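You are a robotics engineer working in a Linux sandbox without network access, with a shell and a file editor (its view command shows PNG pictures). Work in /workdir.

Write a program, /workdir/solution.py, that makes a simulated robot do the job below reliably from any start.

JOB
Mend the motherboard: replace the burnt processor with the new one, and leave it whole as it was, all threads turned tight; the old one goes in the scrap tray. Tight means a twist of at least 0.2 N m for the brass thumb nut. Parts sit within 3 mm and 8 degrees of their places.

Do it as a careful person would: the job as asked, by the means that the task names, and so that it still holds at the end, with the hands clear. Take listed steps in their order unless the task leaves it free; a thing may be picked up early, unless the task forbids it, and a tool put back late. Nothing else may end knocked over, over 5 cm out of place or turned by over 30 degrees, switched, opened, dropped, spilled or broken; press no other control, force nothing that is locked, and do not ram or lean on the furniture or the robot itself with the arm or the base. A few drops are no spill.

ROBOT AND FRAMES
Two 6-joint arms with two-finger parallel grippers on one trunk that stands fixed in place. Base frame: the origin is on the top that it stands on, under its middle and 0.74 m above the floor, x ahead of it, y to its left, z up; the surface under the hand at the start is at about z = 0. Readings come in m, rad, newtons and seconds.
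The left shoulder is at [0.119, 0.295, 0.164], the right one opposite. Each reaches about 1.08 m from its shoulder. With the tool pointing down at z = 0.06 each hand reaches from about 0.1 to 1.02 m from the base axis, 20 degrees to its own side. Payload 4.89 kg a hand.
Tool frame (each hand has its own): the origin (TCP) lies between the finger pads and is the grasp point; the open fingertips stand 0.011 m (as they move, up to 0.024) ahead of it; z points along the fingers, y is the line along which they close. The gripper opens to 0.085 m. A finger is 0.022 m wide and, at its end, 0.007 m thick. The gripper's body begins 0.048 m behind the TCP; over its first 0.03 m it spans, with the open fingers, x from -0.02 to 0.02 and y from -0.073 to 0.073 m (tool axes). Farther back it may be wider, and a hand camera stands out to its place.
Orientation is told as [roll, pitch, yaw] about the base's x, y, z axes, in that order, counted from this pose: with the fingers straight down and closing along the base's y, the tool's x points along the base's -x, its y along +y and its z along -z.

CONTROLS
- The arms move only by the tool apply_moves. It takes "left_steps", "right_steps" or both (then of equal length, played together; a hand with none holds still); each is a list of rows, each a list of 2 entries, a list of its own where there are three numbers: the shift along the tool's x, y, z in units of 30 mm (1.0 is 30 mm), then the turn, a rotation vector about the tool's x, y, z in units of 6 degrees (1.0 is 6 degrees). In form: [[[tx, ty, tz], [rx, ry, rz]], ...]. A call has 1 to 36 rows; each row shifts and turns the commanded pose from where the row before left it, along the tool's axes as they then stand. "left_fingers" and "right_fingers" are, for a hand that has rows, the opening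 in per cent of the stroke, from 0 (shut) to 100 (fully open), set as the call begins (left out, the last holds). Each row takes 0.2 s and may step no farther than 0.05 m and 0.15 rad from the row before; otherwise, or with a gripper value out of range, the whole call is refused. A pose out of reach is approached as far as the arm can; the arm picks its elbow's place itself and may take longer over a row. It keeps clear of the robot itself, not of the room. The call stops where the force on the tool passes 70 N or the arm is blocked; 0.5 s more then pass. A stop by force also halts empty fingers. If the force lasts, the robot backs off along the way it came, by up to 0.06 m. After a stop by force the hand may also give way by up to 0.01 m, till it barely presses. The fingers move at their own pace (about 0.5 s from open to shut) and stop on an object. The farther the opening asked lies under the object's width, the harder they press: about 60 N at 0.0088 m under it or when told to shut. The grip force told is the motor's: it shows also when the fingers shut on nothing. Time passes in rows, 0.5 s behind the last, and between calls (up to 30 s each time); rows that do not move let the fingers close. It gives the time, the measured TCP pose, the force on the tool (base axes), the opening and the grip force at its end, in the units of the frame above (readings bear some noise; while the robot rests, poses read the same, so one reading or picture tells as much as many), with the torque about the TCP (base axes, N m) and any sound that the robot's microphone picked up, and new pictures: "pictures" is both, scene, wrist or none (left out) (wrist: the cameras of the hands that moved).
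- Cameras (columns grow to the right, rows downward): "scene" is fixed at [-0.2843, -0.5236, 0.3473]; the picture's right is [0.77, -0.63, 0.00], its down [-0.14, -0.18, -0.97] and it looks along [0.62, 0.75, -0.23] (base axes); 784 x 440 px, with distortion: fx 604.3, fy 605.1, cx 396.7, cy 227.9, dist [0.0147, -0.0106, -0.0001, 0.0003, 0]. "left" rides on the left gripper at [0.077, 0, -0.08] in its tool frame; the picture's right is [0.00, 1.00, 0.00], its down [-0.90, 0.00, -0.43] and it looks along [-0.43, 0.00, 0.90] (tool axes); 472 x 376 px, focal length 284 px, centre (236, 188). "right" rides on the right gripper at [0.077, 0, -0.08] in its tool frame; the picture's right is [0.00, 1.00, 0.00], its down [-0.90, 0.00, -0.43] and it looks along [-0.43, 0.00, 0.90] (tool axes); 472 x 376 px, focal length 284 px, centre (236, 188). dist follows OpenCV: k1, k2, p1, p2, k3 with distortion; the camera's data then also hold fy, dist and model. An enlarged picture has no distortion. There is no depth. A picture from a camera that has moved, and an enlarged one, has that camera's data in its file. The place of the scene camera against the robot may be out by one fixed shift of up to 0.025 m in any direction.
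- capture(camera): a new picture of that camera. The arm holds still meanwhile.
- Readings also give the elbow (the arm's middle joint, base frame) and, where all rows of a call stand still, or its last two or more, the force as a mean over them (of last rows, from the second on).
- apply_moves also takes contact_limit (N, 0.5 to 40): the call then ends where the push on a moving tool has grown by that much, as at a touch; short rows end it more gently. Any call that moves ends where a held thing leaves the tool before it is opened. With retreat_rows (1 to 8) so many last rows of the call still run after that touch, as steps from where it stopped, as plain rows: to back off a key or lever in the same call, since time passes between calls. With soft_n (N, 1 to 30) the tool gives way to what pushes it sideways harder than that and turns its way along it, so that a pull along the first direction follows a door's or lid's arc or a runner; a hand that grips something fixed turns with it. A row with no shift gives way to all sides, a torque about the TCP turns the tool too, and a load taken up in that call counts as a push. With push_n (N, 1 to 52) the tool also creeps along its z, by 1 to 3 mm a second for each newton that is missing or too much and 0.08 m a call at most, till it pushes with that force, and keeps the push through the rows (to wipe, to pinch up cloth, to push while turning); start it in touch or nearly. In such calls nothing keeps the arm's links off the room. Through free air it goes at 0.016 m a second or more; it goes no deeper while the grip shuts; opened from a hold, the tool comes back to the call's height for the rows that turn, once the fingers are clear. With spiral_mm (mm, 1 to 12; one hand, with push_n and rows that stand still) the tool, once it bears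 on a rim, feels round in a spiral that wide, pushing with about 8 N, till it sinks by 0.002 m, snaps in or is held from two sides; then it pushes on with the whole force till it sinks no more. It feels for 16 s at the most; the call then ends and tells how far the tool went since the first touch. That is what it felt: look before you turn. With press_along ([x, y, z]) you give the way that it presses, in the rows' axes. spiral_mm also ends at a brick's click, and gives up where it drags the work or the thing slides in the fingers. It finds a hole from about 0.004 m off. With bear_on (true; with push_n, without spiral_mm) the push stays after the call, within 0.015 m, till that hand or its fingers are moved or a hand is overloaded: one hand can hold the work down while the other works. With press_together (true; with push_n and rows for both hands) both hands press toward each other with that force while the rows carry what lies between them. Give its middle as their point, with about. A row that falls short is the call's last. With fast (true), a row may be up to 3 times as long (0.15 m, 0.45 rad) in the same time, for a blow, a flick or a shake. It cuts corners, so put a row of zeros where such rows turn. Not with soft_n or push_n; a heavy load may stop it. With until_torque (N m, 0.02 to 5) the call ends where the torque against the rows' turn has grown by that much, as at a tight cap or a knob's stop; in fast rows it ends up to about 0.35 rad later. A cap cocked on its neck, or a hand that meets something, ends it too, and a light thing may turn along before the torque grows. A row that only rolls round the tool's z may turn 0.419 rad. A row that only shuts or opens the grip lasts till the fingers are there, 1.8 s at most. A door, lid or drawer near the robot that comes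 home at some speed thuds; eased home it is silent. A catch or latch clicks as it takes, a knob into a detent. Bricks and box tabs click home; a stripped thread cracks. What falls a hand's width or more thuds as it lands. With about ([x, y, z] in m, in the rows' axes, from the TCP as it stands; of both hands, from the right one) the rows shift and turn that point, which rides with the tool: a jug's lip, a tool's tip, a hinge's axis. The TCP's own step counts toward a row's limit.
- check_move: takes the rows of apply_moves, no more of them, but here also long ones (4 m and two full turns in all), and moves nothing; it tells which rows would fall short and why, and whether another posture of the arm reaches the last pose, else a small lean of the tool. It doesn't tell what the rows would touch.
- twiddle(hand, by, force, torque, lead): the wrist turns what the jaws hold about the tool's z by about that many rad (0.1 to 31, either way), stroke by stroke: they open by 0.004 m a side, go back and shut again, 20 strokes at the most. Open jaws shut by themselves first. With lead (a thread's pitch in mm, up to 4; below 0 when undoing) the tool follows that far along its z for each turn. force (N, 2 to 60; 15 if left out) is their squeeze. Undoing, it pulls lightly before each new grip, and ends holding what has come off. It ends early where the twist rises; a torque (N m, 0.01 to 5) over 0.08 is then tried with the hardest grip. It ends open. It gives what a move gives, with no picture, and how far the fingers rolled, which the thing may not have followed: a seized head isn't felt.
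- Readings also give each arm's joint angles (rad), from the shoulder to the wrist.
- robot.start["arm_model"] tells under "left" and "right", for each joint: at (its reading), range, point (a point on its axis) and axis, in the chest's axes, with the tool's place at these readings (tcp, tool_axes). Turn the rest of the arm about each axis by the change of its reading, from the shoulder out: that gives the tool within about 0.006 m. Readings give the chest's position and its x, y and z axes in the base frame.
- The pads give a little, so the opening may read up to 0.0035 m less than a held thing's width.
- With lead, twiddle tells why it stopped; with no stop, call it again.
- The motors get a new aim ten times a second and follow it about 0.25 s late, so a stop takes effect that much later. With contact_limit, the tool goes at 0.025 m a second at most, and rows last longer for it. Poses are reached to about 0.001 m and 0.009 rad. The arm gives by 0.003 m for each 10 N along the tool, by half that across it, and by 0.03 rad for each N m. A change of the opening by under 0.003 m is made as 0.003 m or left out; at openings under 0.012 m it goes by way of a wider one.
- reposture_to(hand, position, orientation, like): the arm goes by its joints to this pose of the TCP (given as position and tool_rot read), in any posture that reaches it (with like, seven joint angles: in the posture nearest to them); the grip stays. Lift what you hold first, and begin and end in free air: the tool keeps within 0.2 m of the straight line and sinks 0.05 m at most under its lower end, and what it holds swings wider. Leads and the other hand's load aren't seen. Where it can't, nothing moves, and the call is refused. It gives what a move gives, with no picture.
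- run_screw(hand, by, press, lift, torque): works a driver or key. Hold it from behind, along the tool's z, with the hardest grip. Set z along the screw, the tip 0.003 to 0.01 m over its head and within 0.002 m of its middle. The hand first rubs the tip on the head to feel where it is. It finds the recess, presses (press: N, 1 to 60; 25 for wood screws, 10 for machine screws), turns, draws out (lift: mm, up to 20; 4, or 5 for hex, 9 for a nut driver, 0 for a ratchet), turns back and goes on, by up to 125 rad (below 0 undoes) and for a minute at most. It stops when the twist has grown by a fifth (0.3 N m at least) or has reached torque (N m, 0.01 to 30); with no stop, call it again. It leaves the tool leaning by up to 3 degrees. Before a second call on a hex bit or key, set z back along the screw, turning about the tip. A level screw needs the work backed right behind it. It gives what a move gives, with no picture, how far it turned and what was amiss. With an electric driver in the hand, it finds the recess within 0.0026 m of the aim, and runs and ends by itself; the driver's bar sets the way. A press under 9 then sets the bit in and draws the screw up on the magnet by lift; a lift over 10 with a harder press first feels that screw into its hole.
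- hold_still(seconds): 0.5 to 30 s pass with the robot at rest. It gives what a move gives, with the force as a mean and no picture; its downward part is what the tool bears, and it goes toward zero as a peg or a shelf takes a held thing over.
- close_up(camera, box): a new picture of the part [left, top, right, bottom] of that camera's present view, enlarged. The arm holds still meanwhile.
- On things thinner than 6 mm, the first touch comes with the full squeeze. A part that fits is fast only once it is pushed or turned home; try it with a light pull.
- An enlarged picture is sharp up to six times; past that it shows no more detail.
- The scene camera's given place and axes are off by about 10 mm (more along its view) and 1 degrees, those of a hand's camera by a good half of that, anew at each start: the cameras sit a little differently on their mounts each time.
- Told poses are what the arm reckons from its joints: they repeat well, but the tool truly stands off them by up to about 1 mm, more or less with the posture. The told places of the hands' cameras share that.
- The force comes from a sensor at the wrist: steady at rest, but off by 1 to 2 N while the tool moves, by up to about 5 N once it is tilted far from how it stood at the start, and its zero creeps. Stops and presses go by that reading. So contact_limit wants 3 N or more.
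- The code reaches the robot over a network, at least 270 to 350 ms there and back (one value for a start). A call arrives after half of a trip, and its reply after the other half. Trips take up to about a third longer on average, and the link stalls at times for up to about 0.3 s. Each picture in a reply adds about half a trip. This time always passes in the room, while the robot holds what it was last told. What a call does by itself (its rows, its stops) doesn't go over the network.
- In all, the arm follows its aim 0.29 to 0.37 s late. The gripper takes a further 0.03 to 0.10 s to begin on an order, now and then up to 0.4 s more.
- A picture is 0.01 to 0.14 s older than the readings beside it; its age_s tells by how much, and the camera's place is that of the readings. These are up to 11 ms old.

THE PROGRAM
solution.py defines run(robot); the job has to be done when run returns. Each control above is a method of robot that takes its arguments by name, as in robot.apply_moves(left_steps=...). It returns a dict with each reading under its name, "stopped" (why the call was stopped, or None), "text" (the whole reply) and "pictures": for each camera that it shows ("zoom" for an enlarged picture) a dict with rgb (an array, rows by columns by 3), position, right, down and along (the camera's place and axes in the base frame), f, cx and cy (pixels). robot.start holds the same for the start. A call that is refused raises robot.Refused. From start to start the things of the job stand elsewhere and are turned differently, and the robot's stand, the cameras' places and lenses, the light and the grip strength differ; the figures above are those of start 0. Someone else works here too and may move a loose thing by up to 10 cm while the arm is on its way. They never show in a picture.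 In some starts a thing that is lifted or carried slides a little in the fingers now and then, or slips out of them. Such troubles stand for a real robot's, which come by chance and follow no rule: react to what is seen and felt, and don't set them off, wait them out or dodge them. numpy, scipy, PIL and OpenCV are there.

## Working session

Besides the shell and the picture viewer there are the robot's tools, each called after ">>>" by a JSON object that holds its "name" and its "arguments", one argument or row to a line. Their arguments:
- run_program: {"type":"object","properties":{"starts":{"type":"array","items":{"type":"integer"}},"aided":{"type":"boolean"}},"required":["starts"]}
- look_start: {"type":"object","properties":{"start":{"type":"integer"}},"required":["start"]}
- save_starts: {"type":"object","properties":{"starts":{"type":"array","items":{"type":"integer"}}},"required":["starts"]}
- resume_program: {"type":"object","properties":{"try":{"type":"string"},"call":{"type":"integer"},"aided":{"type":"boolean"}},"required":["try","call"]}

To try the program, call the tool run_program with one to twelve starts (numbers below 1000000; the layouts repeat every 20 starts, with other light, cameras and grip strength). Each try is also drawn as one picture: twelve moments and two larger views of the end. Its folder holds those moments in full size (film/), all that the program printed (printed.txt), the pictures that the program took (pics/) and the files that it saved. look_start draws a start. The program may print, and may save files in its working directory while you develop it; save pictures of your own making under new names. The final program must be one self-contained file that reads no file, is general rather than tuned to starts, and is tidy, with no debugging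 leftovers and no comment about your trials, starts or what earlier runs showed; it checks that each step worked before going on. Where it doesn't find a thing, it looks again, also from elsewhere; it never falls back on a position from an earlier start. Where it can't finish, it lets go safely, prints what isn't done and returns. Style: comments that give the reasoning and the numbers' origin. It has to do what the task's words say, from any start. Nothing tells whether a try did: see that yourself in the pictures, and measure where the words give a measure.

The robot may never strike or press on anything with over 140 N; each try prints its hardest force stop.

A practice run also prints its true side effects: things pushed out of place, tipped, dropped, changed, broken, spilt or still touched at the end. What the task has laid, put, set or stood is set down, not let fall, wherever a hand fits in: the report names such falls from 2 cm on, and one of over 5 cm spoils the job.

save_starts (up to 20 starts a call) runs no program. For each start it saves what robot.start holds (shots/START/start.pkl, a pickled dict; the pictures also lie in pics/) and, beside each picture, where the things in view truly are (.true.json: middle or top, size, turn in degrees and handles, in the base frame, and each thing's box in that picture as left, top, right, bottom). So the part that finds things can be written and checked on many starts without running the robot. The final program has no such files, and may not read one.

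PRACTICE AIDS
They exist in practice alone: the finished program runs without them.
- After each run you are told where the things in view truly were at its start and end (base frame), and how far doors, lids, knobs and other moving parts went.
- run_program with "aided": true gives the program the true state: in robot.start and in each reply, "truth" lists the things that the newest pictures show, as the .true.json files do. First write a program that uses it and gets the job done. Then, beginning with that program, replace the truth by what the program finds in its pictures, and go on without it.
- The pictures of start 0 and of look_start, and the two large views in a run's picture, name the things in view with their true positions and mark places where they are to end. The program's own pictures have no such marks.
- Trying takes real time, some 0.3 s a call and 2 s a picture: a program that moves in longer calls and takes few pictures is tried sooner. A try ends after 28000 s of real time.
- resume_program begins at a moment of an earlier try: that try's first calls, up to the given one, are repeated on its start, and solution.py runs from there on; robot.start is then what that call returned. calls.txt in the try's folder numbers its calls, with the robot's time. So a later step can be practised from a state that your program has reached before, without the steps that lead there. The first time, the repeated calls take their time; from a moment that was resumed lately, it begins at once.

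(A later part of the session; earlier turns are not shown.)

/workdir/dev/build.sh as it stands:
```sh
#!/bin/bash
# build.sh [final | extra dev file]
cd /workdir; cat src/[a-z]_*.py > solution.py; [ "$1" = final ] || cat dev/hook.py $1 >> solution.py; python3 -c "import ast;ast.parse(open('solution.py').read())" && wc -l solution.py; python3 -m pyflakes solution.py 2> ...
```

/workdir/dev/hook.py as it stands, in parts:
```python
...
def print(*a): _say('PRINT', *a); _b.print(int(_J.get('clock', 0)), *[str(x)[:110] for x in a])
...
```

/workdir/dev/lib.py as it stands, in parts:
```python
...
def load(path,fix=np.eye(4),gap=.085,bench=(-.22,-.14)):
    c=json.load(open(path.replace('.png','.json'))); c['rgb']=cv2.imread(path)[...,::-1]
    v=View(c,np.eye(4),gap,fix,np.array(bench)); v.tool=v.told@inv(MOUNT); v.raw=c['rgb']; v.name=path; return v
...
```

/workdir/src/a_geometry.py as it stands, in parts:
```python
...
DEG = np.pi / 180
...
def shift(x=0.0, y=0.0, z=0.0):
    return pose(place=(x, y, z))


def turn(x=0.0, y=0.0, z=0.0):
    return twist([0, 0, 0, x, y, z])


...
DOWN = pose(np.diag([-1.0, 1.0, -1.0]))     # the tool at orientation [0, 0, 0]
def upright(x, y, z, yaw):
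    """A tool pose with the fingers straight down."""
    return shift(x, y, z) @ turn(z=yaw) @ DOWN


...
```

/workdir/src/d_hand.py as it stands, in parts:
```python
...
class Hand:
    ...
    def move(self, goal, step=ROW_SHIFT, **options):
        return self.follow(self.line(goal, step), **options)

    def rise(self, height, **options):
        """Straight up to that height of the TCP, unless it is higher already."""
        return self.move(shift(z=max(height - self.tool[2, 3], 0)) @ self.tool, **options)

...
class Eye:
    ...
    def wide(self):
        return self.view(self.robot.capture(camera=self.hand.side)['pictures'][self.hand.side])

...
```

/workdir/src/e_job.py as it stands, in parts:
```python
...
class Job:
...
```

```bash
cd /workdir && dev/build.sh && time python3 dev/mock.py 0 && grep -v '#' /tmp/log.txt | grep -v 'find pic' | cut -c1-150 | head -120
```

```text
1978 solution.py
735 The motherboard is mended.
738 done 738.8000000000133
   0.0 /tmp 0
   0.0 TAKE_OFF fan
   0.0 PICK fan
   0.0 LOCATE fan
   6.9   SIGHT fan True [165.  50.  68.][0. 0. 0.] T [0 0 0] y0 tNone
  12.9   GRIP fan [165.  50.  68.][0. 0. 0.] in tool [-0.   0.  21.6] T [0 0 0] y0 tNone
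  15.0 FREE_PLACE fan
  15.0   PLACE [170. 220.   0.][  0.   0. -45.]
  15.0 SET_DOWN fan
  25.6 LOCATE fan
  27.1   SIGHT fan True [170. 220.   0.][  0.   0. -45.] T [0 0 0] y0 tNone
  27.1 TAKE_OFF first thumb nut
  27.1 UNSCREW first thumb nut
  36.7   NUT 0.0 T [0 0 0] y0 tNone
 109.9   GRIP first thumb nut [165.   -0.   71.2][0. 0. 0.] in tool [-0.   0.  26.7] T [0 0 0] y0 tNone
 112.2 FREE_PLACE first thumb nut
 112.2   PLACE [ 160. -110.    0.][0. 0. 0.]
 112.2 SET_DOWN first thumb nut
 122.2 LOCATE first thumb nut
 123.7   SIGHT first thumb nut True [ 160. -110.    0.][0. 0. 0.] T [0 0 0] y0 tNone
 123.7 TAKE_OFF second thumb nut
 123.7 UNSCREW second thumb nut
 133.3   NUT 0.0 T [0 0 0] y0 tNone
 206.5   GRIP second thumb nut [165.  100.   71.2][0. 0. 0.] in tool [-0.   0.  26.7] T [0 0 0] y0 tNone
 208.8 FREE_PLACE second thumb nut
 208.8   PLACE [ 70. 270.   0.][0. 0. 0.]
 208.8 SET_DOWN second thumb nut
 220.2 LOCATE second thumb nut
 221.7   SIGHT second thumb nut True [ 70. 270.   0.][0. 0. 0.] T [0 0 0] y0 tNone
 221.7 TAKE_OFF clamp bar
 221.7 PICK clamp bar
 221.7 LOCATE clamp bar
 225.8   SIGHT clamp bar True [165.  50.  55.][0. 0. 0.] T [0 0 0] y0 tNone
 231.8   GRIP clamp bar [165.  50.  55.][ 0.  0. -0.] in tool [-0.   0.  27.6] T [0 0 0] y0 tNone
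 234.9 FREE_PLACE clamp bar
 234.9   PLACE [ 370. -220.    0.][ 0.  0. -0.]
 234.9 SET_DOWN clamp bar
 248.3 LOCATE clamp bar
 249.8   SIGHT clamp bar True [ 370. -220.    0.][ 0.  0. -0.] T [0 0 0] y0 tNone
 249.8 TAKE_OFF heat sink
 249.8 PICK heat sink
 249.8 LOCATE heat sink
 254.1   SIGHT heat sink True [165.   50.   31.4][0. 0. 0.] T [0 0 0] y0 tNone
 260.1   GRIP heat sink [165.   50.   31.4][ 0.  0. -0.] in tool [-0.   0.  33.1] T [0 0 0] y0 tNone
 262.0 FREE_PLACE heat sink
 262.0   PLACE [ 330. -340.    0.][ 0.  0. -0.]
 262.0 SET_DOWN heat sink
 277.7 LOCATE heat sink
 279.2   SIGHT heat sink True [ 330. -340.    0.][ 0.  0. -0.] T [0 0 0] y0 tNone
 279.2 SCRAP 
 279.2 LOCATE scrap tray
 282.7   SIGHT scrap tray True [ 250. -220.    0.][ 0.  0. 90.] T 
 282.7 PICK burnt processor
 282.7 LOCATE burnt processor
 287.2   SIGHT burnt processor True [165.  50.  26.][0. 0. 0.] T [0 0 0] y0 tNone
 293.2   GRIP burnt processor [165.  50.  26.][0. 0. 0.] in tool [-0.   0.  19.6] T [0 0 0] y0 tNone
 302.2   SIGHT scrap tray True [ 250. -220.    0.][ 0.  0. 90.] T 
 302.2 SET_DOWN burnt processor
 309.6 LOCATE scrap tray
 314.3   SIGHT scrap tray True [ 250. -220.    0.][ 0.  0. 90.] T 
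 314.3 LOCATE burnt processor
 319.0   SIGHT burnt processor True [ 250. -220.    4.][ 0.  0. 90.] T [0 0 0] y0 tNone
 319.0 PUT_ON new processor
 319.0 PICK new processor
 319.0 LOCATE new processor
 323.5   SIGHT new processor True [  63. -121.   16.][0.  0.  8.6] T [0 0 0] y0 tNone
 329.5   GRIP new processor [  63. -121.   16.][0.  0.  8.6] in tool [ 0.   0.  19.6] T [0 0 0] y0 tNone
 331.2 OFFER new processor
 337.5   HELD new processor change [0. 0. 0.][ 0.  0. -0.] middle [165.  50.  47.][ 0.  0. -0.] T [0 0 0] y0 tNone
 341.3   HELD new processor change [ 0.  0. -0.][0. 0. 0.] middle [165.   50.   27.5][ 0.  0. -0.] T [0 0 0] y0 tNone
 351.1   MISFIT new processor 0.0 [0. 0. 0.][0. 0. 0.] T [0 0 0] y0 tNone
 351.1 PUT_ON heat sink
 351.1 PICK heat sink
 351.1 LOCATE heat sink
 356.6   SIGHT heat sink True [ 330. -340.    0.][ 0.  0. -0.] T [0 0 0] y0 tNone
 362.6   GRIP heat sink [ 330. -340.    0.][ 0.  0. -0.] in tool [ 0.   0.  33.1] T [0 0 0] y0 tNone
 364.3 OFFER heat sink
 374.1   HELD heat sink change [0. 0. 0.][0. 0. 0.] middle [165.   50.   64.4][ 0.  0. -0.] T [0 0 0] y0 tNone
 378.1   HELD heat sink change [0. 0. 0.][0. 0. 0.] middle [165.   50.   42.9][ 0.  0. -0.] T [0 0 0] y0 tNone
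 387.9   MISFIT heat sink 0.0 [0. 0. 0.][0. 0. 0.] T [0 0 0] y0 tNone
 387.9 PUT_ON clamp bar
 387.9 PICK clamp bar
 387.9 LOCATE clamp bar
 393.4   SIGHT clamp bar True [ 370. -220.    0.][ 0.  0. -0.] T [0 0 0] y0 tNone
 399.4   GRIP clamp bar [ 370. -220.    0.][ 0.  0. -0.] in tool [ 0.   0.  27.6] T [0 0 0] y0 tNone
 401.1 OFFER clamp bar
 408.4   HELD clamp bar change [-0.  0.  0.][0. 0. 0.] middle [165.  50. 109.][0. 0. 0.] T [0 0 0] y0 tNone
 415.4   HELD clamp bar change [-0.  0.  0.][0. 0. 0.] middle [165.   50.   58.5][0. 0. 0.] T [0 0 0] y0 tNone
 425.2   MISFIT clamp bar 0.0 [0. 0. 0.][0. 0. 0.] T [0 0 0] y0 tNone
 425.2 SCREW_ON first thumb nut
 425.2 PUT_ON first thumb nut
 425.2 PICK first thumb nut
 425.2 LOCATE first thumb nut
 430.7   SIGHT first thumb nut True [ 160. -110.    0.][0. 0. 0.] T [0 0 0] y0 tNone
 436.5   GRIP first thumb nut [ 160. -110.    0.][0. 0. 0.] in tool [-0.   0.  26.4] T [0 0 0] y0 tNone
 438.2 OFFER first thumb nut
 442.3   HELD first thumb nut change [0. 0. 0.][0. 0. 0.] middle [165.   -0.  111.5][ 0.  0. -0.] T [0 0 0] y0 tNone
 447.7   HELD first thumb nut change [0. 0. 0.][0. 0. 0.] middle [165.   -0.   77.2][ 0.  0. -0.] T [0 0 0] y0 tNone
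 461.8   NUT 5.28 T [0 0 0] y0 tNone
 475.3   NUT 4.35 T [0 0 0] y0 tNone
 488.8   NUT 3.43 T [0 0 0] y0 tNone
 502.3   NUT 2.51 T [0 0 0] y0 tNone
 515.8   NUT 1.58 T [0 0 0] y0 tNone
 529.3   NUT 0.66 T [0 0 0] y0 tNone
 531.9 SCREW_ON second thumb nut
 531.9 PUT_ON second thumb nut
 531.9 PICK second thumb nut
 531.9 LOCATE second thumb nut
 539.4   SIGHT second thumb nut True [ 70. 270.   0.][0. 0. 0.] T [0 0 0] y0 tNone
 545.2   GRIP second thumb nut [ 70. 270.   0.][ 0.  0. -0.] in tool [-0.   0.  26.4] T [0 0 0] y0 tNone
 546.9 OFFER second thumb nut
 552.2   HELD second thumb nut change [ 0.  0. -0.][0. 0. 0.] middle [165.  100.  111.5][0. 0. 0.] T [0 0 0] y0 tNone
 557.6   HELD second thumb nut change [0. 0. 0.][0. 0. 0.] middle [165.  100.   77.2][0. 0. 0.] T [0 0 0] y0 tNone
 571.7   NUT 5.28 T [0 0 0] y0 tNone
 585.2   NUT 4.35 T [0 0 0] y0 tNone
 598.7   NUT 3.43 T [0 0 0] y0 tNone
 612.2   NUT 2.51 T [0 0 0] y0 tNone
 625.7   NUT 1.58 T [0 0 0] y0 tNone
 639.2   NUT 0.66 T [0 0 0] y0 tNone
 641.8 TIGHTEN 
real	0m2.067s
user	0m1.979s
sys	0m0.191s
```

>>> {"name": "run_program", "arguments": {
  "starts": [11,12,13,14],
  "aided": true
}}

```text
start 11: the program ran to its end; ended at 1209 s after 652 calls; force stops 0; side effects: none; picture: runs/017_start11/film.png
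truly, at the start (base frame, m): new processor middle [0.044, -0.143, 0.019], turned -61.0 degrees; heat sink middle [0.165, 0.05, 0.044], turned -90.0 degrees; clamp bar middle [0.165, 0.05, 0.06], turned -90.0 degrees; brass thumb nut middle [0.165, 0.1, 0.073], turned -90.0 degrees; brass thumb nut middle [0.165, 0.0, 0.073], turned -90.0 degrees; cooling fan middle [0.165, 0.05, 0.083], turned -90.0 degrees; scrap tray inside top [0.25, -0.22, 0.004], turned -90.0 degrees; cooler leaflet middle [0.51, -0.023, 0.133], turned -107.0 degrees
truly, at the end (base frame, m): heat sink middle [0.165, 0.05, 0.045], turned -90.0 degrees; clamp bar middle [0.165, 0.05, 0.06], turned -91.0 degrees; brass thumb nut middle [0.165, 0.1, 0.073], turned 1.0 degrees; brass thumb nut middle [0.165, 0.0, 0.073], turned 133.0 degrees; cooling fan middle [0.165, 0.05, 0.084], turned -90.0 degrees; burnt processor middle [0.25, -0.22, 0.007], turned -180.0 degrees; scrap tray inside top [0.25, -0.22, 0.004], turned -90.0 degrees; scrap tray middle [0.25, -0.22, 0.013], turned -90.0 degrees; pink pad middle [0.043, -0.143, 0.008], turned -61.0 degrees; cooler leaflet middle [0.51, -0.023, 0.133], turned -107.0 degrees
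455 The new processor has slipped out of the fingers.
457 Looking for the new processor.
514 The new processor has slipped out of the fingers.
515 Looking for the new processor.
1204 The motherboard is mended.

start 12: the program ran to its end; ended at 1318 s after 716 calls; force stops 0; side effects: none; picture: runs/017_start12/film.png
truly, at the start (base frame, m): new processor middle [0.066, -0.118, 0.019], turned -99.0 degrees; heat sink middle [0.165, 0.05, 0.044], turned -90.0 degrees; clamp bar middle [0.165, 0.05, 0.06], turned -90.0 degrees; brass thumb nut middle [0.165, 0.1, 0.073], turned -90.0 degrees; brass thumb nut middle [0.165, 0.0, 0.073], turned -90.0 degrees; cooling fan middle [0.165, 0.05, 0.083], turned -90.0 degrees; cooler leaflet middle [0.398, 0.162, 0.133], turned -97.0 degrees
truly, at the end (base frame, m): heat sink middle [0.165, 0.05, 0.044], turned -90.0 degrees; clamp bar middle [0.164, 0.051, 0.06], turned -90.0 degrees; brass thumb nut middle [0.165, 0.0, 0.073], turned 82.0 degrees; cooling fan middle [0.165, 0.05, 0.083], turned -90.0 degrees; burnt processor middle [0.256, -0.219, 0.007], turned 178.0 degrees; scrap tray inside top [0.253, -0.22, 0.004], turned -92.0 degrees; scrap tray middle [0.253, -0.22, 0.013], turned -92.0 degrees
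392 The heat sink has slipped out of the fingers.
394 Looking for the heat sink.
442 Looking for the heat sink.
622 Looking for the new processor.
959 Looking for the second thumb nut.
1313 The motherboard is mended.

start 13: the program ran to its end; ended at 1099 s after 628 calls; force stops 0; side effects: none; picture: runs/017_start13/film.png
truly, at the start (base frame, m): new processor middle [0.075, -0.166, 0.019], turned -72.0 degrees; heat sink middle [0.165, 0.05, 0.044], turned -90.0 degrees; clamp bar middle [0.165, 0.05, 0.06], turned -90.0 degrees; brass thumb nut middle [0.165, 0.1, 0.073], turned -90.0 degrees; brass thumb nut middle [0.165, 0.0, 0.073], turned -90.0 degrees; cooling fan middle [0.165, 0.05, 0.083], turned -90.0 degrees; scrap tray inside top [0.25, -0.22, 0.004], turned -90.0 degrees; cooler leaflet middle [0.51, 0.042, 0.133], turned -85.0 degrees
truly, at the end (base frame, m): heat sink middle [0.165, 0.05, 0.045], turned -90.0 degrees; clamp bar middle [0.164, 0.05, 0.06], turned -90.0 degrees; brass thumb nut middle [0.165, 0.1, 0.073], turned -23.0 degrees; brass thumb nut middle [0.165, 0.0, 0.073], turned -168.0 degrees; cooling fan middle [0.165, 0.05, 0.083], turned -90.0 degrees; burnt processor middle [0.251, -0.22, 0.007], turned -180.0 degrees; scrap tray inside top [0.25, -0.22, 0.004], turned -90.0 degrees; scrap tray middle [0.25, -0.22, 0.013], turned -90.0 degrees; pink pad middle [0.076, -0.165, 0.008], turned -72.0 degrees; cooler leaflet middle [0.51, 0.042, 0.133], turned -85.0 degrees
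1095 The motherboard is mended.

start 14: the program ran to its end; ended at 1081 s after 606 calls; force stops 0; side effects: none; picture: runs/017_start14/film.png
truly, at the start (base frame, m): new processor middle [0.035, -0.174, 0.019], turned -67.0 degrees; heat sink middle [0.165, 0.05, 0.044], turned -90.0 degrees; clamp bar middle [0.165, 0.05, 0.06], turned -90.0 degrees; brass thumb nut middle [0.165, 0.1, 0.073], turned -90.0 degrees; brass thumb nut middle [0.165, 0.0, 0.073], turned -90.0 degrees; cooling fan middle [0.165, 0.05, 0.083], turned -90.0 degrees; scrap tray inside top [0.25, -0.22, 0.004], turned -90.0 degrees; cooler leaflet middle [0.484, 0.078, 0.133], turned -78.0 degrees
truly, at the end (base frame, m): heat sink middle [0.165, 0.05, 0.044], turned -90.0 degrees; clamp bar middle [0.164, 0.049, 0.06], turned -90.0 degrees; brass thumb nut middle [0.165, 0.1, 0.073], turned 26.0 degrees; brass thumb nut middle [0.165, 0.0, 0.073], turned 64.0 degrees; cooling fan middle [0.165, 0.05, 0.084], turned -90.0 degrees; burnt processor middle [0.249, -0.22, 0.007], turned 0.0 degrees; scrap tray inside top [0.25, -0.22, 0.004], turned -90.0 degrees; scrap tray middle [0.25, -0.22, 0.013], turned -90.0 degrees; pink pad middle [0.035, -0.174, 0.008], turned -67.0 degrees; cooler leaflet middle [0.484, 0.078, 0.133], turned -78.0 degrees
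1077 The motherboard is mended.
```

```bash
cd /workdir && cp -r src src_v3 && cat dev/lg.sh dev/raw.sh dev/an.py; python3 dev/an.py 017 60
```

```text
#!/bin/bash
# lg.sh rundir [from to]: the log without single calls
f=$(ls -d /workdir/runs/$1*/ | head -1); grep -v '^ *[0-9.]* *#\|find pic\|check:' $f/log.txt | awk -v a=${2:-0} -v b=${3:-99999} '($1+0>=a && $1+0<=b)' | sed 's/  */ /g; s/\[ /[/g' | cut -c1-${W:-190}
#!/bin/bash
f=$(ls -d /workdir/runs/$1*/ | head -1); awk -v a=${2:-0} -v b=${3:-99999} '($1+0>=a && $1+0<=b)' $f/log.txt | sed "s/  */ /g; s/\[ /[/g; s/'right_fingers'/f/; s/apply //" | cut -c1-${W:-200}
#!/usr/bin/env python3
"""an.py RUNPREFIX: the odd lines of each log"""
import sys,glob,re,numpy as np
num=r'-?\d+\.?\d*'
for d in sorted(glob.glob('/workdir/runs/%s*/'%sys.argv[1])):
    print('==',d.split('/')[-2]); n=0
    for l in open(d+'log.txt'):
        l=re.sub(r' +',' ',l.rstrip()).replace('[ ','[').replace("'right_fingers'",'f')
        odd=False
        if 'PRINT' in l or 'Traceback' in l or 'Error' in l: odd=True
        if 'SIGHT' in l and 'False' in l: odd=True
        if ' HELD ' in l:
            if 'None' in l.split(' T ')[0]: odd=True
            else:
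                v=list(map(float,re.findall(num,l.split('change')[1].split('middle')[0])))
                odd=max(map(abs,v[:3]))>1.2 or max(map(abs,v[3:]))>1.5
        if 'heard' in l and 'pop' not in l and 'click' not in l: odd=True
        if 'stopped' in l and 'push on' not in l and 'torque' not in l and 'contact' not in l: odd=True
        m=re.search(r'F \[(%s), (%s), (%s)\]'%(num,num,num),l)
        if m and np.linalg.norm(list(map(float,m.groups())))>20 and 'push_n' not in l: odd=True
        if odd:
            n+=1
            if n<=int(sys.argv[2] if len(sys.argv)>2 else 8): print(l[:230])
== 017_start11
 4.4 #2 apply [615.9 -363.1 349.7] [-0.2 -0.1 0.1] F [-0.2, 0.4, 0.5] Mz 0.0 gap 85.1 0.0 >> the left forearm leant on something, up to 96 N / hardest press of base, trunk or arm so far: 63 N / stops so far: 1 / stopped in row 7 (
 455.7 #253 apply 4 [44.2 -142.9 51.3] [-0.3 -0.2 118.3] F [0.2, -0.4, 0.1] Mz -0.02 gap 30.4 0.1 >> hardest press of base, trunk or arm so far: 63 N / stops so far: 1 / stopped in row 4 (right hand): the held thing left the tool;
 455.7 PRINT The new processor has slipped out of the fingers.
 457.3 PRINT Looking for the new processor.
 514.1 PRINT The new processor has slipped out of the fingers.
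 515.7 PRINT Looking for the new processor.
 606.5 HELD heat sink change [0.3 2.9 -7.2][3.5 0.1 -0.1] middle [165.6 51.9 56.3][3.6 0.2 0.2] T [166 50 56] y-90.0 t0
 615.4 HELD heat sink change [-0.2 -3. 0.2][-3.9 -0.1 0.1] middle [165. 49.1 49.7][-3.6 -0.3 -0.1] T [165 49 49] y-90.0 t4
 624.1 #349 apply 2 {'push_n': 6, 'spiral_mm': 4} [166. 51.5 72.4] [0.6 2.9 90.1] F [-0.1, -0.3, 0.4] Mz -0.03 gap 49.9 51.8 >> the right tool went since the first touch: [0.0009, 0.0009, -0.0034] / hardest press of base, trunk or
1204.7 PRINT The motherboard is mended.
== 017_start12
 4.6 #2 apply [616.9 -332.1 277.9] [0. 0. 0.] F [-0.2, 0.4, -0.1] Mz 0.0 gap 85.3 0.0 >> the left forearm leant on something, up to 148 N / hardest press of base, trunk or arm so far: 106 N / stops so far: 1 / stopped in row 7 (le
 392.8 #225 apply 36 [170.3 -179.6 71.2] [0. -0.2 90. ] F [-0.5, -0.2, -0.3] Mz 0.01 gap 40.0 0.1 >> hardest press of base, trunk or arm so far: 106 N / stops so far: 1 / stopped in row 22 (right hand): the held thing left the too
 392.8 PRINT The heat sink has slipped out of the fingers.
 394.4 PRINT Looking for the heat sink.
 442.3 SIGHT heat sink False [169.1 -145.9 0. ][0. 0. 4.6] T [130 -231 13] y-83.0 t0
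 442.3 PRINT Looking for the heat sink.
 604.8 HELD new processor change [0.1 -0.5 4. ][-24.5 0.3 -0.2] middle [166. 50.8 50.5][-24.8 0.3 -0.3] T [166 50 51] y-90.0 t25
 622.5 PRINT Looking for the new processor.
 959.8 SIGHT second thumb nut False [160.4 210.3 0. ][0. -0. 45.1] T [160 210 8] y114.0 t0 [165 0 73] y-165.0 t0
 959.8 PRINT Looking for the second thumb nut.
1286.2 #695 apply 8 {'push_n': 25} [164.9 50.4 90. ] [0. 0.3 89.8] F [-3.3, -6.6, 24.0] Mz -0.01 gap 54.9 52.3 >> heard: snap / hardest press of base, trunk or arm so far: 106 N / stops so far: 1
1313.5 PRINT The motherboard is mended.
== 017_start13
 3.4 #2 apply [608.4 -389.6 369.1] [-0.1 0. 0.1] F [-0.3, 0.0, 0.1] Mz 0.02 gap 85.3 0.1 >> the left wrist leant on something, up to 114 N / hardest press of base, trunk or arm so far: 55 N / stops so far: 1 / stopped in row 6 (le
 588.5 HELD clamp bar change [-0.5 -0.1 -1.6][-0.2 -0. -0. ] middle [163.9 50.1 107.5][-0.3 0. -0.1] T [164 51 106] y-90.0 t2
 610.8 #357 apply 2 {'push_n': 6, 'spiral_mm': 4} [164. 48.3 86.4] [0. -1.2 90.1] F [-0.2, 0.6, -0.4] Mz -0.01 gap 14.0 39.7 >> the right tool went since the first touch: [-0.0024, -0.0017, -0.0002] / the left wrist leant on somet
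1069.0 #607 apply 8 {'push_n': 40} [164.8 50.7 89.5] [-0.4 0.5 90.2] F [-8.3, -8.4, 40.1] Mz -0.03 gap 55.2 39.1 >> the left wrist leant on something, up to 7 N / heard: snap / hardest press of base, trunk or arm so far: 55 N / st
1095.2 PRINT The motherboard is mended.
== 017_start14
 4.6 #2 apply [567.3 -419.5 353.6] [-0.1 0. 0.1] F [-0.2, 0.2, 0.1] Mz -0.01 gap 85.1 0.1 >> the left forearm leant on something, up to 91 N / hardest press of base, trunk or arm so far: 60 N / stops so far: 1 / stopped in row 7 (
 449.9 #261 apply 2 {'push_n': 6, 'spiral_mm': 4} [164.7 51.2 49.1] [-0.5 0.5 90. ] F [0.4, 1.1, 1.0] Mz 0.02 gap 40.0 49.3 >> the right tool went since the first touch: [-0.0006, -0.0006, 0.0001] / hardest press of base, trunk or
 599.6 #357 apply 2 {'push_n': 6, 'spiral_mm': 4} [163.8 49.3 84.4] [-2.2 0.2 90. ] F [0.1, 0.9, 0.7] Mz 0.01 gap 14.1 55.9 >> the right tool went since the first touch: [-0.0001, -0.0014, -0.0001] / hardest press of base, trunk o
1077.0 PRINT The motherboard is mended.
```

View /workdir/runs/017_start12/film.png

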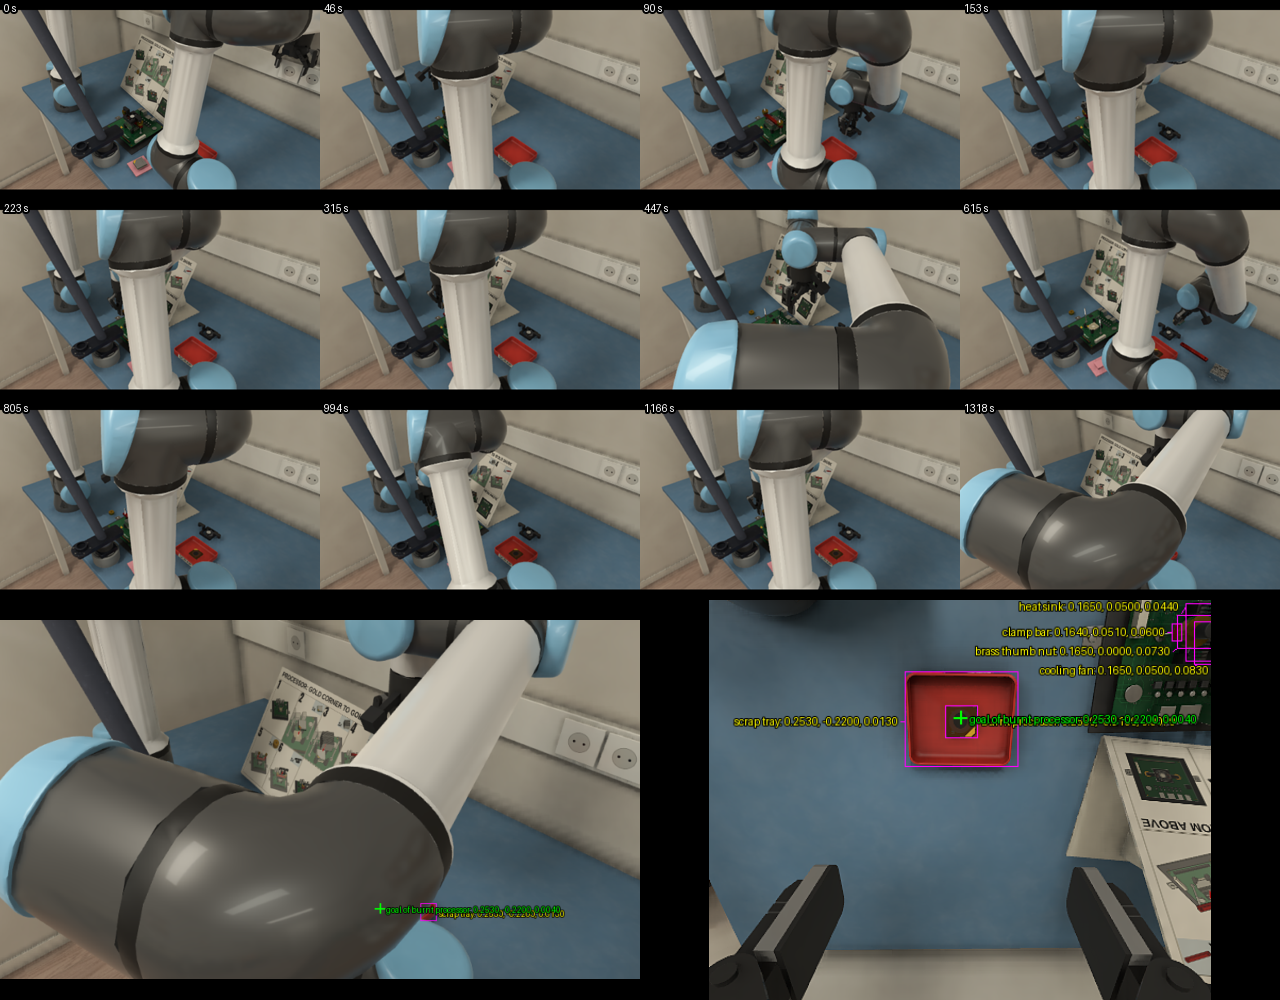

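```bash
cd /workdir && for s in 11 12 13 14; do grep -m3 '#' runs/017_start$s/log.txt | cut -c1-600; grep -c 'leant' runs/017_start$s/log.txt; done; grep -n idle_hand src_v2/e_job.py; head -5 runs/017_start12/calls.txt | cut -c1-400; ls runs/017_start12 runs/017_start12/film; grep -l leant runs/*/log.txt
```

```text
   1.5    #1 apply   [ 615.9 -363.   349.7] [-0.2 -0.1  0.1] F [0.3, -0.3, 0.0] Mz -0.01 gap 85.1 0.1 
   4.4    #2 apply   [ 615.9 -363.1  349.7] [-0.2 -0.1  0.1] F [-0.2, 0.4, 0.5] Mz 0.0 gap 85.1 0.0 >> the left forearm leant on something, up to 96 N / hardest press of base, trunk or arm so far: 63 N / stops so far: 1 / stopped in row 7 (left hand): the arm was blocked (forearm on something outside); the commanded pose is now the measured one
   6.0    #3 apply 3  [ 615.9 -363.   399.9] [-0.2 -0.1  0.1] F [0.2, -0.4, 0.6] Mz -0.02 gap 85.1 0.1 >> hardest press of base, trunk or arm so far: 63 N / stops so far: 1
1
   1.7    #1 apply   [ 616.8 -331.9  278.1] [0. 0. 0.] F [0.0, 0.1, 0.2] Mz 0.0 gap 85.3 0.0 
   4.6    #2 apply   [ 616.9 -332.1  277.9] [0. 0. 0.] F [-0.2, 0.4, -0.1] Mz 0.0 gap 85.3 0.0 >> the left forearm leant on something, up to 148 N / hardest press of base, trunk or arm so far: 106 N / stops so far: 1 / stopped in row 7 (left hand): the arm was blocked (forearm on something outside); the commanded pose is now the measured one
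   6.4    #3 apply 4  [ 616.8 -331.9  399.9] [0. 0. 0.] F [-0.3, -0.1, -0.4] Mz -0.01 gap 85.3 0.0 >> hardest press of base, trunk or arm so far: 106 N / stops so far: 1
1
   1.4    #1 apply   [ 608.4 -389.6  369. ] [-0.1  0.   0.1] F [0.3, 0.1, -0.1] Mz -0.01 gap 85.3 0.0 
   3.4    #2 apply   [ 608.4 -389.6  369.1] [-0.1  0.   0.1] F [-0.3, 0.0, 0.1] Mz 0.02 gap 85.3 0.1 >> the left wrist leant on something, up to 114 N / hardest press of base, trunk or arm so far: 55 N / stops so far: 1 / stopped in row 6 (left hand): the arm was blocked (hand on something outside); the commanded pose is now the measured one
   4.7    #3 apply 2  [ 608.2 -389.7  399.9] [-0.1  0.   0.1] F [-0.1, 0.3, -0.1] Mz 0.02 gap 85.3 0.0 >> the left wrist leant on something, up to 28 N / hardest press of base, trunk or arm so far: 55 N / stops so far: 1
401
   1.7    #1 apply   [ 567.3 -419.6  353.5] [-0.1  0.   0.1] F [0.0, 0.1, 0.1] Mz 0.0 gap 85.1 0.1 
   4.6    #2 apply   [ 567.3 -419.5  353.6] [-0.1  0.   0.1] F [-0.2, 0.2, 0.1] Mz -0.01 gap 85.1 0.1 >> the left forearm leant on something, up to 91 N / hardest press of base, trunk or arm so far: 60 N / stops so far: 1 / stopped in row 7 (left hand): the arm was blocked (forearm on something outside); the commanded pose is now the measured one
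   6.1    #3 apply 3  [ 567.2 -419.5  399. ] [-0.1  0.   0.1] F [0.0, 0.1, -0.7] Mz 0.0 gap 85.1 0.0 >> hardest press of base, trunk or arm so far: 60 N / stops so far: 1
1
47:        self.hand, self.idle_hand = Hand(robot, 'right'), Hand(robot, 'left')
81:        self.idle_hand.rise(0.42)
82:        self.idle_hand.move(upright(0.45, 0.2, 0.5, 0))    # high and ahead: clear of the work
1 1.7 s apply_moves
2 4.6 s apply_moves
3 6.4 s apply_moves
4 10.0 s apply_moves
5 10.3 s capture
runs/017_start12:
cal.npz
calls.txt
film
film.png
log.txt
map.png
pics
printed.txt
solution.py

runs/017_start12/film:
00_0s.png
01_46s.png
02_90s.png
03_153s.png
04_223s.png
05_315s.png
06_447s.png
07_615s.png
08_805s.png
09_994s.png
10_1166s.png
11_1318s.png
runs/016_start9/log.txt
runs/017_start11/log.txt
runs/017_start12/log.txt
runs/017_start13/log.txt
runs/017_start14/log.txt
```

```bash
cd /workdir && python3 - <<'E'
import pickle,numpy as np
np.set_printoptions(precision=3,suppress=True)
for k in range(20):
    s=pickle.load(open(f'shots/{k}/start.pkl','rb'))
    print(k,s['left_position'],s['left_elbow'],np.array(s['left_joint angles']),s['right_position'])
m=s['arm_model']['left']
for k,v in m.items(): print(k,np.array(v) if not isinstance(v,str) else v)
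E
```

```text
0 [0.4426, 0.4511, 0.32] [-0.057, 0.3581, 0.568] [-0.438 -0.318  0.     1.902  1.587  1.571 -0.438] [0.5584, -0.0552, 0.3433]
1 [0.6025, 0.1989, 0.3298] [0.1359, 0.4011, 0.5822] [0.155 0.185 0.    1.41  1.595 1.571 0.155] [0.5385, -0.4107, 0.3615]
2 [0.5597, -0.0384, 0.3287] [0.2049, 0.3249, 0.552] [0.543 0.419 0.    1.103 1.524 1.571 0.543] [0.3494, -0.5386, 0.2961]
3 [0.5482, 0.1163, 0.2808] [0.127, 0.39, 0.5831] [0.321 0.171 0.    1.552 1.721 1.571 0.323] [0.5343, -0.3228, 0.2904]
4 [0.634, 0.0929, 0.2924] [0.206, 0.3649, 0.56] [0.314 0.375 0.    1.26  1.637 1.571 0.314] [0.5876, -0.3626, 0.32]
5 [0.5609, -0.0115, 0.3381] [0.193, 0.3381, 0.559] [0.508 0.377 0.    1.141 1.517 1.571 0.508] [0.473, -0.5681, 0.3641]
6 [0.4728, 0.0467, 0.387] [0.1008, 0.39, 0.586] [0.492 0.119 0.    1.344 1.463 1.571 0.492] [0.4866, -0.368, 0.3864]
7 [0.468, -0.0818, 0.374] [0.1681, 0.3239, 0.5639] [0.679 0.347 0.    1.089 1.436 1.571 0.681] [0.4271, -0.6, 0.3687]
8 [0.558, 0.061, 0.3303] [0.156, 0.3712, 0.5751] [0.405 0.255 0.    1.323 1.578 1.571 0.405] [0.4854, -0.2816, 0.335]
9 [0.5824, 0.4837, 0.3275] [0.0789, 0.4201, 0.589] [-0.379  0.04   0.     1.578  1.62   1.571 -0.379] [0.5584, 0.0504, 0.3069]
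10 [0.4645, 0.0956, 0.353] [0.0652, 0.4101, 0.5892] [0.415 0.021 0.    1.534 1.555 1.571 0.414] [0.48, -0.3926, 0.3531]
11 [0.5592, 0.048, 0.3357] [0.163, 0.3659, 0.5732] [0.424 0.278 0.    1.281 1.559 1.571 0.424] [0.6159, -0.3631, 0.3497]
12 [0.5428, 0.1399, 0.3103] [0.1071, 0.3989, 0.5862] [0.283 0.122 0.    1.534 1.656 1.569 0.284] [0.617, -0.3318, 0.2781]
13 [0.4649, 0.0943, 0.3709] [0.0671, 0.4091, 0.589] [0.417 0.026 0.    1.482 1.506 1.571 0.417] [0.6085, -0.3894, 0.3691]
14 [0.6382, 0.0922, 0.2898] [0.21, 0.3641, 0.558] [0.312 0.386 0.    1.251 1.635 1.571 0.312] [0.5673, -0.4196, 0.3535]
15 [0.6268, 0.4985, 0.2801] [0.127, 0.439, 0.583] [-0.374  0.164  0.     1.564  1.726  1.571 -0.374] [0.4742, -0.0128, 0.3862]
16 [0.5034, 0.2484, 0.3704] [0.024, 0.416, 0.5879] [ 0.084 -0.082  0.     1.59   1.508  1.571  0.084] [0.5811, -0.1502, 0.3032]
17 [0.4559, 0.5617, 0.3688] [-0.0082, 0.3568, 0.579] [-0.668 -0.218  0.     1.707  1.489  1.571 -0.668] [0.388, 0.0165, 0.3742]
18 [0.5586, -0.0557, 0.3158] [0.2119, 0.315, 0.547] [0.567 0.449 0.    1.094 1.543 1.573 0.565] [0.4047, -0.6261, 0.3835]
19 [0.558, 0.0491, 0.3105] [0.1618, 0.3659, 0.5728] [0.422 0.274 0.    1.349 1.623 1.571 0.422] [0.5541, -0.4429, 0.3098]
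at [0.422 0.274 0.    1.349 1.623 1.571 0.422]
range [[-2.967  2.967]
 [-1.658  1.955]
 [ 0.     0.   ]
 [ 0.035  2.862]
 [-1.152  4.765]
 [-2.967  2.967]
 [-3.054  3.054]]
point [[0.06  0.42  0.   ]
 [0.003 0.294 0.   ]
 [0.003 0.294 0.   ]
 [0.162 0.366 0.409]
 [0.519 0.206 0.389]
 [0.467 0.09  0.389]
 [0.558 0.049 0.289]]
axis [[ 0.     0.    -1.   ]
 [ 0.41   0.912  0.   ]
 [ 0.     0.     0.   ]
 [ 0.41   0.912  0.   ]
 [-0.41  -0.912  0.   ]
 [ 0.912 -0.41  -0.001]
 [ 0.001  0.     1.   ]]
slides [False False False False False False False]
tcp [0.558 0.049 0.146]
tool_axes [[-1.     0.     0.001]
 [ 0.     1.     0.   ]
 [-0.001  0.    -1.   ]]
```

View /workdir/start0/pics/000_scene.png

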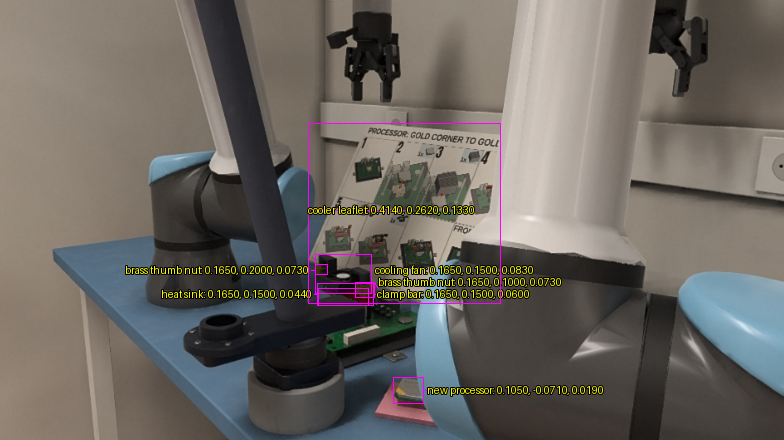

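```bash
cd /workdir && grep -n leant runs/016_start9/log.txt | cut -c1-420 | head -5; grep -n -B8 -m1 leant runs/016_start9/log.txt | cut -c1-200; cat runs/017_start12/printed.txt | head; ls runs/017_start12/pics | head -5; cat shots/12/pics/000_scene.true.json | head -50
```

```text
59: 105.6    #50 apply 26  [314.7 -42.3  55.3] [ 0.3 44.3 41.1] F [-1.9, -0.1, 0.6] Mz 0.13 gap 40.0 36.0 >> the right wrist leant on something, up to 27 N / stops so far: 1 / stopped in row 21 (right hand): the arm was blocked; the commanded pose is now the measured one
63: 110.9    #52 apply 17  [391.2 -53.8  46.2] [ 0.1 45.9 18.1] F [-1.9, -0.1, 0.0] Mz 0.06 gap 40.0 37.0 >> the right wrist leant on something, up to 12 N / stops so far: 1
67: 117.5    #56 apply 5 {'contact_limit': 5} [390.3 -52.9  40.3] [ 0.5 46.  18.1] F [-1.8, -0.4, 0.4] Mz 0.03 gap 40.0 36.2 >> the right wrist leant on something, up to 9 N / stops so far: 1
51-  92.6    #44 apply 2  [121.1  -3.5  56.9] [  0.2 -29.9 107.6] F [0.1, -0.2, 1.0] Mz 0.02 gap 52.4 0.1 
52-  95.1    #45 apply 7 {'contact_limit': 5} [120.6  -3.7  31. ] [ -0.3 -30.  107.8] F [0.4, -0.4, 1.4] Mz 0.03 gap 52.4 0.1 
53-  96.6    #46 apply 1 {'right_fingers': 35.3} [120.6  -3.7  31.4] [ -0.2 -30.1 107.8] F [-0.1, 0.0, 3.0] Mz 0.03 gap 40.0 36.0 
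54-  98.5    #47 apply 4  [120.5  -4.1  42.8] [ -0.3 -30.  107.8] F [0.1, -0.2, -0.1] Mz 0.0 gap 40.0 36.3 
55-  98.5 FREE_PLACE new processor
56-  98.5   PLACE [367.2 -60.9  20. ][-85.1  62.1 -52.1]
57-  98.5 SET_DOWN new processor
58- 100.4    #49 apply 2  [120.5  -3.9  53.5] [ -0.3 -30.  107.8] F [0.1, -0.4, -0.1] Mz 0.0 gap 40.0 36.1 
59: 105.6    #50 apply 26  [314.7 -42.3  55.3] [ 0.3 44.3 41.1] F [-1.9, -0.1, 0.6] Mz 0.13 gap 40.0 36.0 >> the right wrist leant on something, up to 27 N / stops so far: 1 / stopped in row 21 (right
392 The heat sink has slipped out of the fingers.
394 Looking for the heat sink.
442 Looking for the heat sink.
622 Looking for the new processor.
959 Looking for the second thumb nut.
1313 The motherboard is mended.
000_left.json
000_left.png
000_right.json
000_right.png
000_scene.json
{"time_s": 0.0, "things": [{"name": "new processor", "centre": [0.066, -0.118, 0.019], "size": [0.04, 0.04, 0.006], "yaw": -99.0, "tilt": 0, "foot_top_z": [0.016, 0.022], "box": [325, 360, 361, 391]}, {"name": "heat sink", "centre": [0.165, 0.05, 0.044], "size": [0.05, 0.05, 0.026], "yaw": -90.0, "tilt": 0, "foot_top_z": [0.031, 0.057], "box": [304, 267, 339, 293]}, {"name": "clamp bar", "centre": [0.165, 0.05, 0.06], "size": [0.118, 0.014, 0.01], "yaw": -90.0, "tilt": 0, "foot_top_z": [0.055, 0.065], "box": [301, 255, 350, 290]}, {"name": "brass thumb nut", "centre": [0.165, 0.1, 0.073], "size": [0.026, 0.026, 0.015], "yaw": -90.0, "tilt": 0, "foot_top_z": [0.065, 0.08], "box": [299, 244, 310, 256]}, {"name": "brass thumb nut", "centre": [0.165, 0.0, 0.073], "size": [0.026, 0.026, 0.015], "yaw": -90.0, "tilt": 0, "foot_top_z": [0.065, 0.08], "box": [335, 270, 351, 284]}, {"name": "cooling fan", "centre": [0.165, 0.05, 0.083], "size": [0.114, 0.055, 0.03],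 "yaw": -90.0, "tilt": 0, "foot_top_z": [0.068, 0.098], "box": [301, 236, 348, 280]}, {"name": "cooler leaflet", "centre": [0.398, 0.162, 0.133], "size": [0.42, 0.193, 0.265], "yaw": -97.0, "tilt": 0, "foot_top_z": [0.0, 0.265], "box": [295, 58, 427, 282]}]}
```

```bash
cd /workdir && cat > dev/up.py <<'E'
def _dev(robot):
    job=Job(robot); h=job.hand
    h.rise(0.4); h.move(upright(0.42,-0.5,0.4,0))
    for a in (70,110):
        h.move(shift(0.42,-0.4,0.42)@turn(x=a*DEG)@turn(z=-90*DEG)@DOWN)
        job.eye.wide()
    h.move(upright(0.42,-0.5,0.4,0))
    for a in (80,115):
        h.move(shift(0.5,-0.35,0.42)@turn(z=30*DEG)@turn(y=-a*DEG)@turn(z=np.pi)@DOWN)
        job.eye.wide()
E
dev/build.sh dev/up.py
```

```text
1988 solution.py
```

>>> {"name": "run_program", "arguments": {
  "starts": [12,13],
  "aided": true
}}

```text
start 12: the program ran to its end; ended at 29 s after 11 calls; force stops 0; side effects: none; picture: runs/018_start12/film.png
truly, at the start (base frame, m): new processor middle [0.066, -0.118, 0.019], turned -99.0 degrees; heat sink middle [0.165, 0.05, 0.044], turned -90.0 degrees; clamp bar middle [0.165, 0.05, 0.06], turned -90.0 degrees; brass thumb nut middle [0.165, 0.1, 0.073], turned -90.0 degrees; brass thumb nut middle [0.165, 0.0, 0.073], turned -90.0 degrees; cooling fan middle [0.165, 0.05, 0.083], turned -90.0 degrees; cooler leaflet middle [0.398, 0.162, 0.133], turned -97.0 degrees
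truly, at the end (base frame, m): new processor middle [0.066, -0.118, 0.019], turned -99.0 degrees; heat sink middle [0.165, 0.05, 0.044], turned -90.0 degrees; clamp bar middle [0.165, 0.05, 0.06], turned -90.0 degrees; brass thumb nut middle [0.165, 0.1, 0.073], turned -90.0 degrees; brass thumb nut middle [0.165, 0.0, 0.073], turned -90.0 degrees; cooling fan middle [0.165, 0.05, 0.083], turned -90.0 degrees; cooler leaflet middle [0.398, 0.162, 0.133], turned -97.0 degrees

start 13: the program ran to its end; ended at 27 s after 11 calls; force stops 0; side effects: none; picture: runs/018_start13/film.png
truly, at the start (base frame, m): new processor middle [0.075, -0.166, 0.019], turned -72.0 degrees; heat sink middle [0.165, 0.05, 0.044], turned -90.0 degrees; clamp bar middle [0.165, 0.05, 0.06], turned -90.0 degrees; brass thumb nut middle [0.165, 0.1, 0.073], turned -90.0 degrees; brass thumb nut middle [0.165, 0.0, 0.073], turned -90.0 degrees; cooling fan middle [0.165, 0.05, 0.083], turned -90.0 degrees; scrap tray inside top [0.25, -0.22, 0.004], turned -90.0 degrees; cooler leaflet middle [0.51, 0.042, 0.133], turned -85.0 degrees
truly, at the end (base frame, m): new processor middle [0.075, -0.166, 0.019], turned -72.0 degrees; heat sink middle [0.165, 0.05, 0.044], turned -90.0 degrees; clamp bar middle [0.165, 0.05, 0.06], turned -90.0 degrees; brass thumb nut middle [0.165, 0.1, 0.073], turned -90.0 degrees; brass thumb nut middle [0.165, 0.0, 0.073], turned -90.0 degrees; cooling fan middle [0.165, 0.05, 0.083], turned -90.0 degrees; scrap tray inside top [0.25, -0.22, 0.004], turned -90.0 degrees; cooler leaflet middle [0.51, 0.042, 0.133], turned -85.0 degrees
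```

```bash
cd /workdir && ls runs/018_start12/pics && python3 - <<'E'
import cv2,glob,numpy as np
rows=[]
for s in (12,13):
    fs=sorted(f for f in glob.glob(f'runs/018_start{s}/pics/*right.png') if '000_' not in f)
    rows.append(np.hstack([cv2.imread(f) for f in fs]))
cv2.imwrite('pics/m.png',np.vstack(rows))
E
```

```text
000_left.json
000_left.png
000_right.json
000_right.png
000_scene.json
000_scene.png
005_right.json
005_right.png
007_right.json
007_right.png
012_right.json
012_right.png
014_right.json
014_right.png
```

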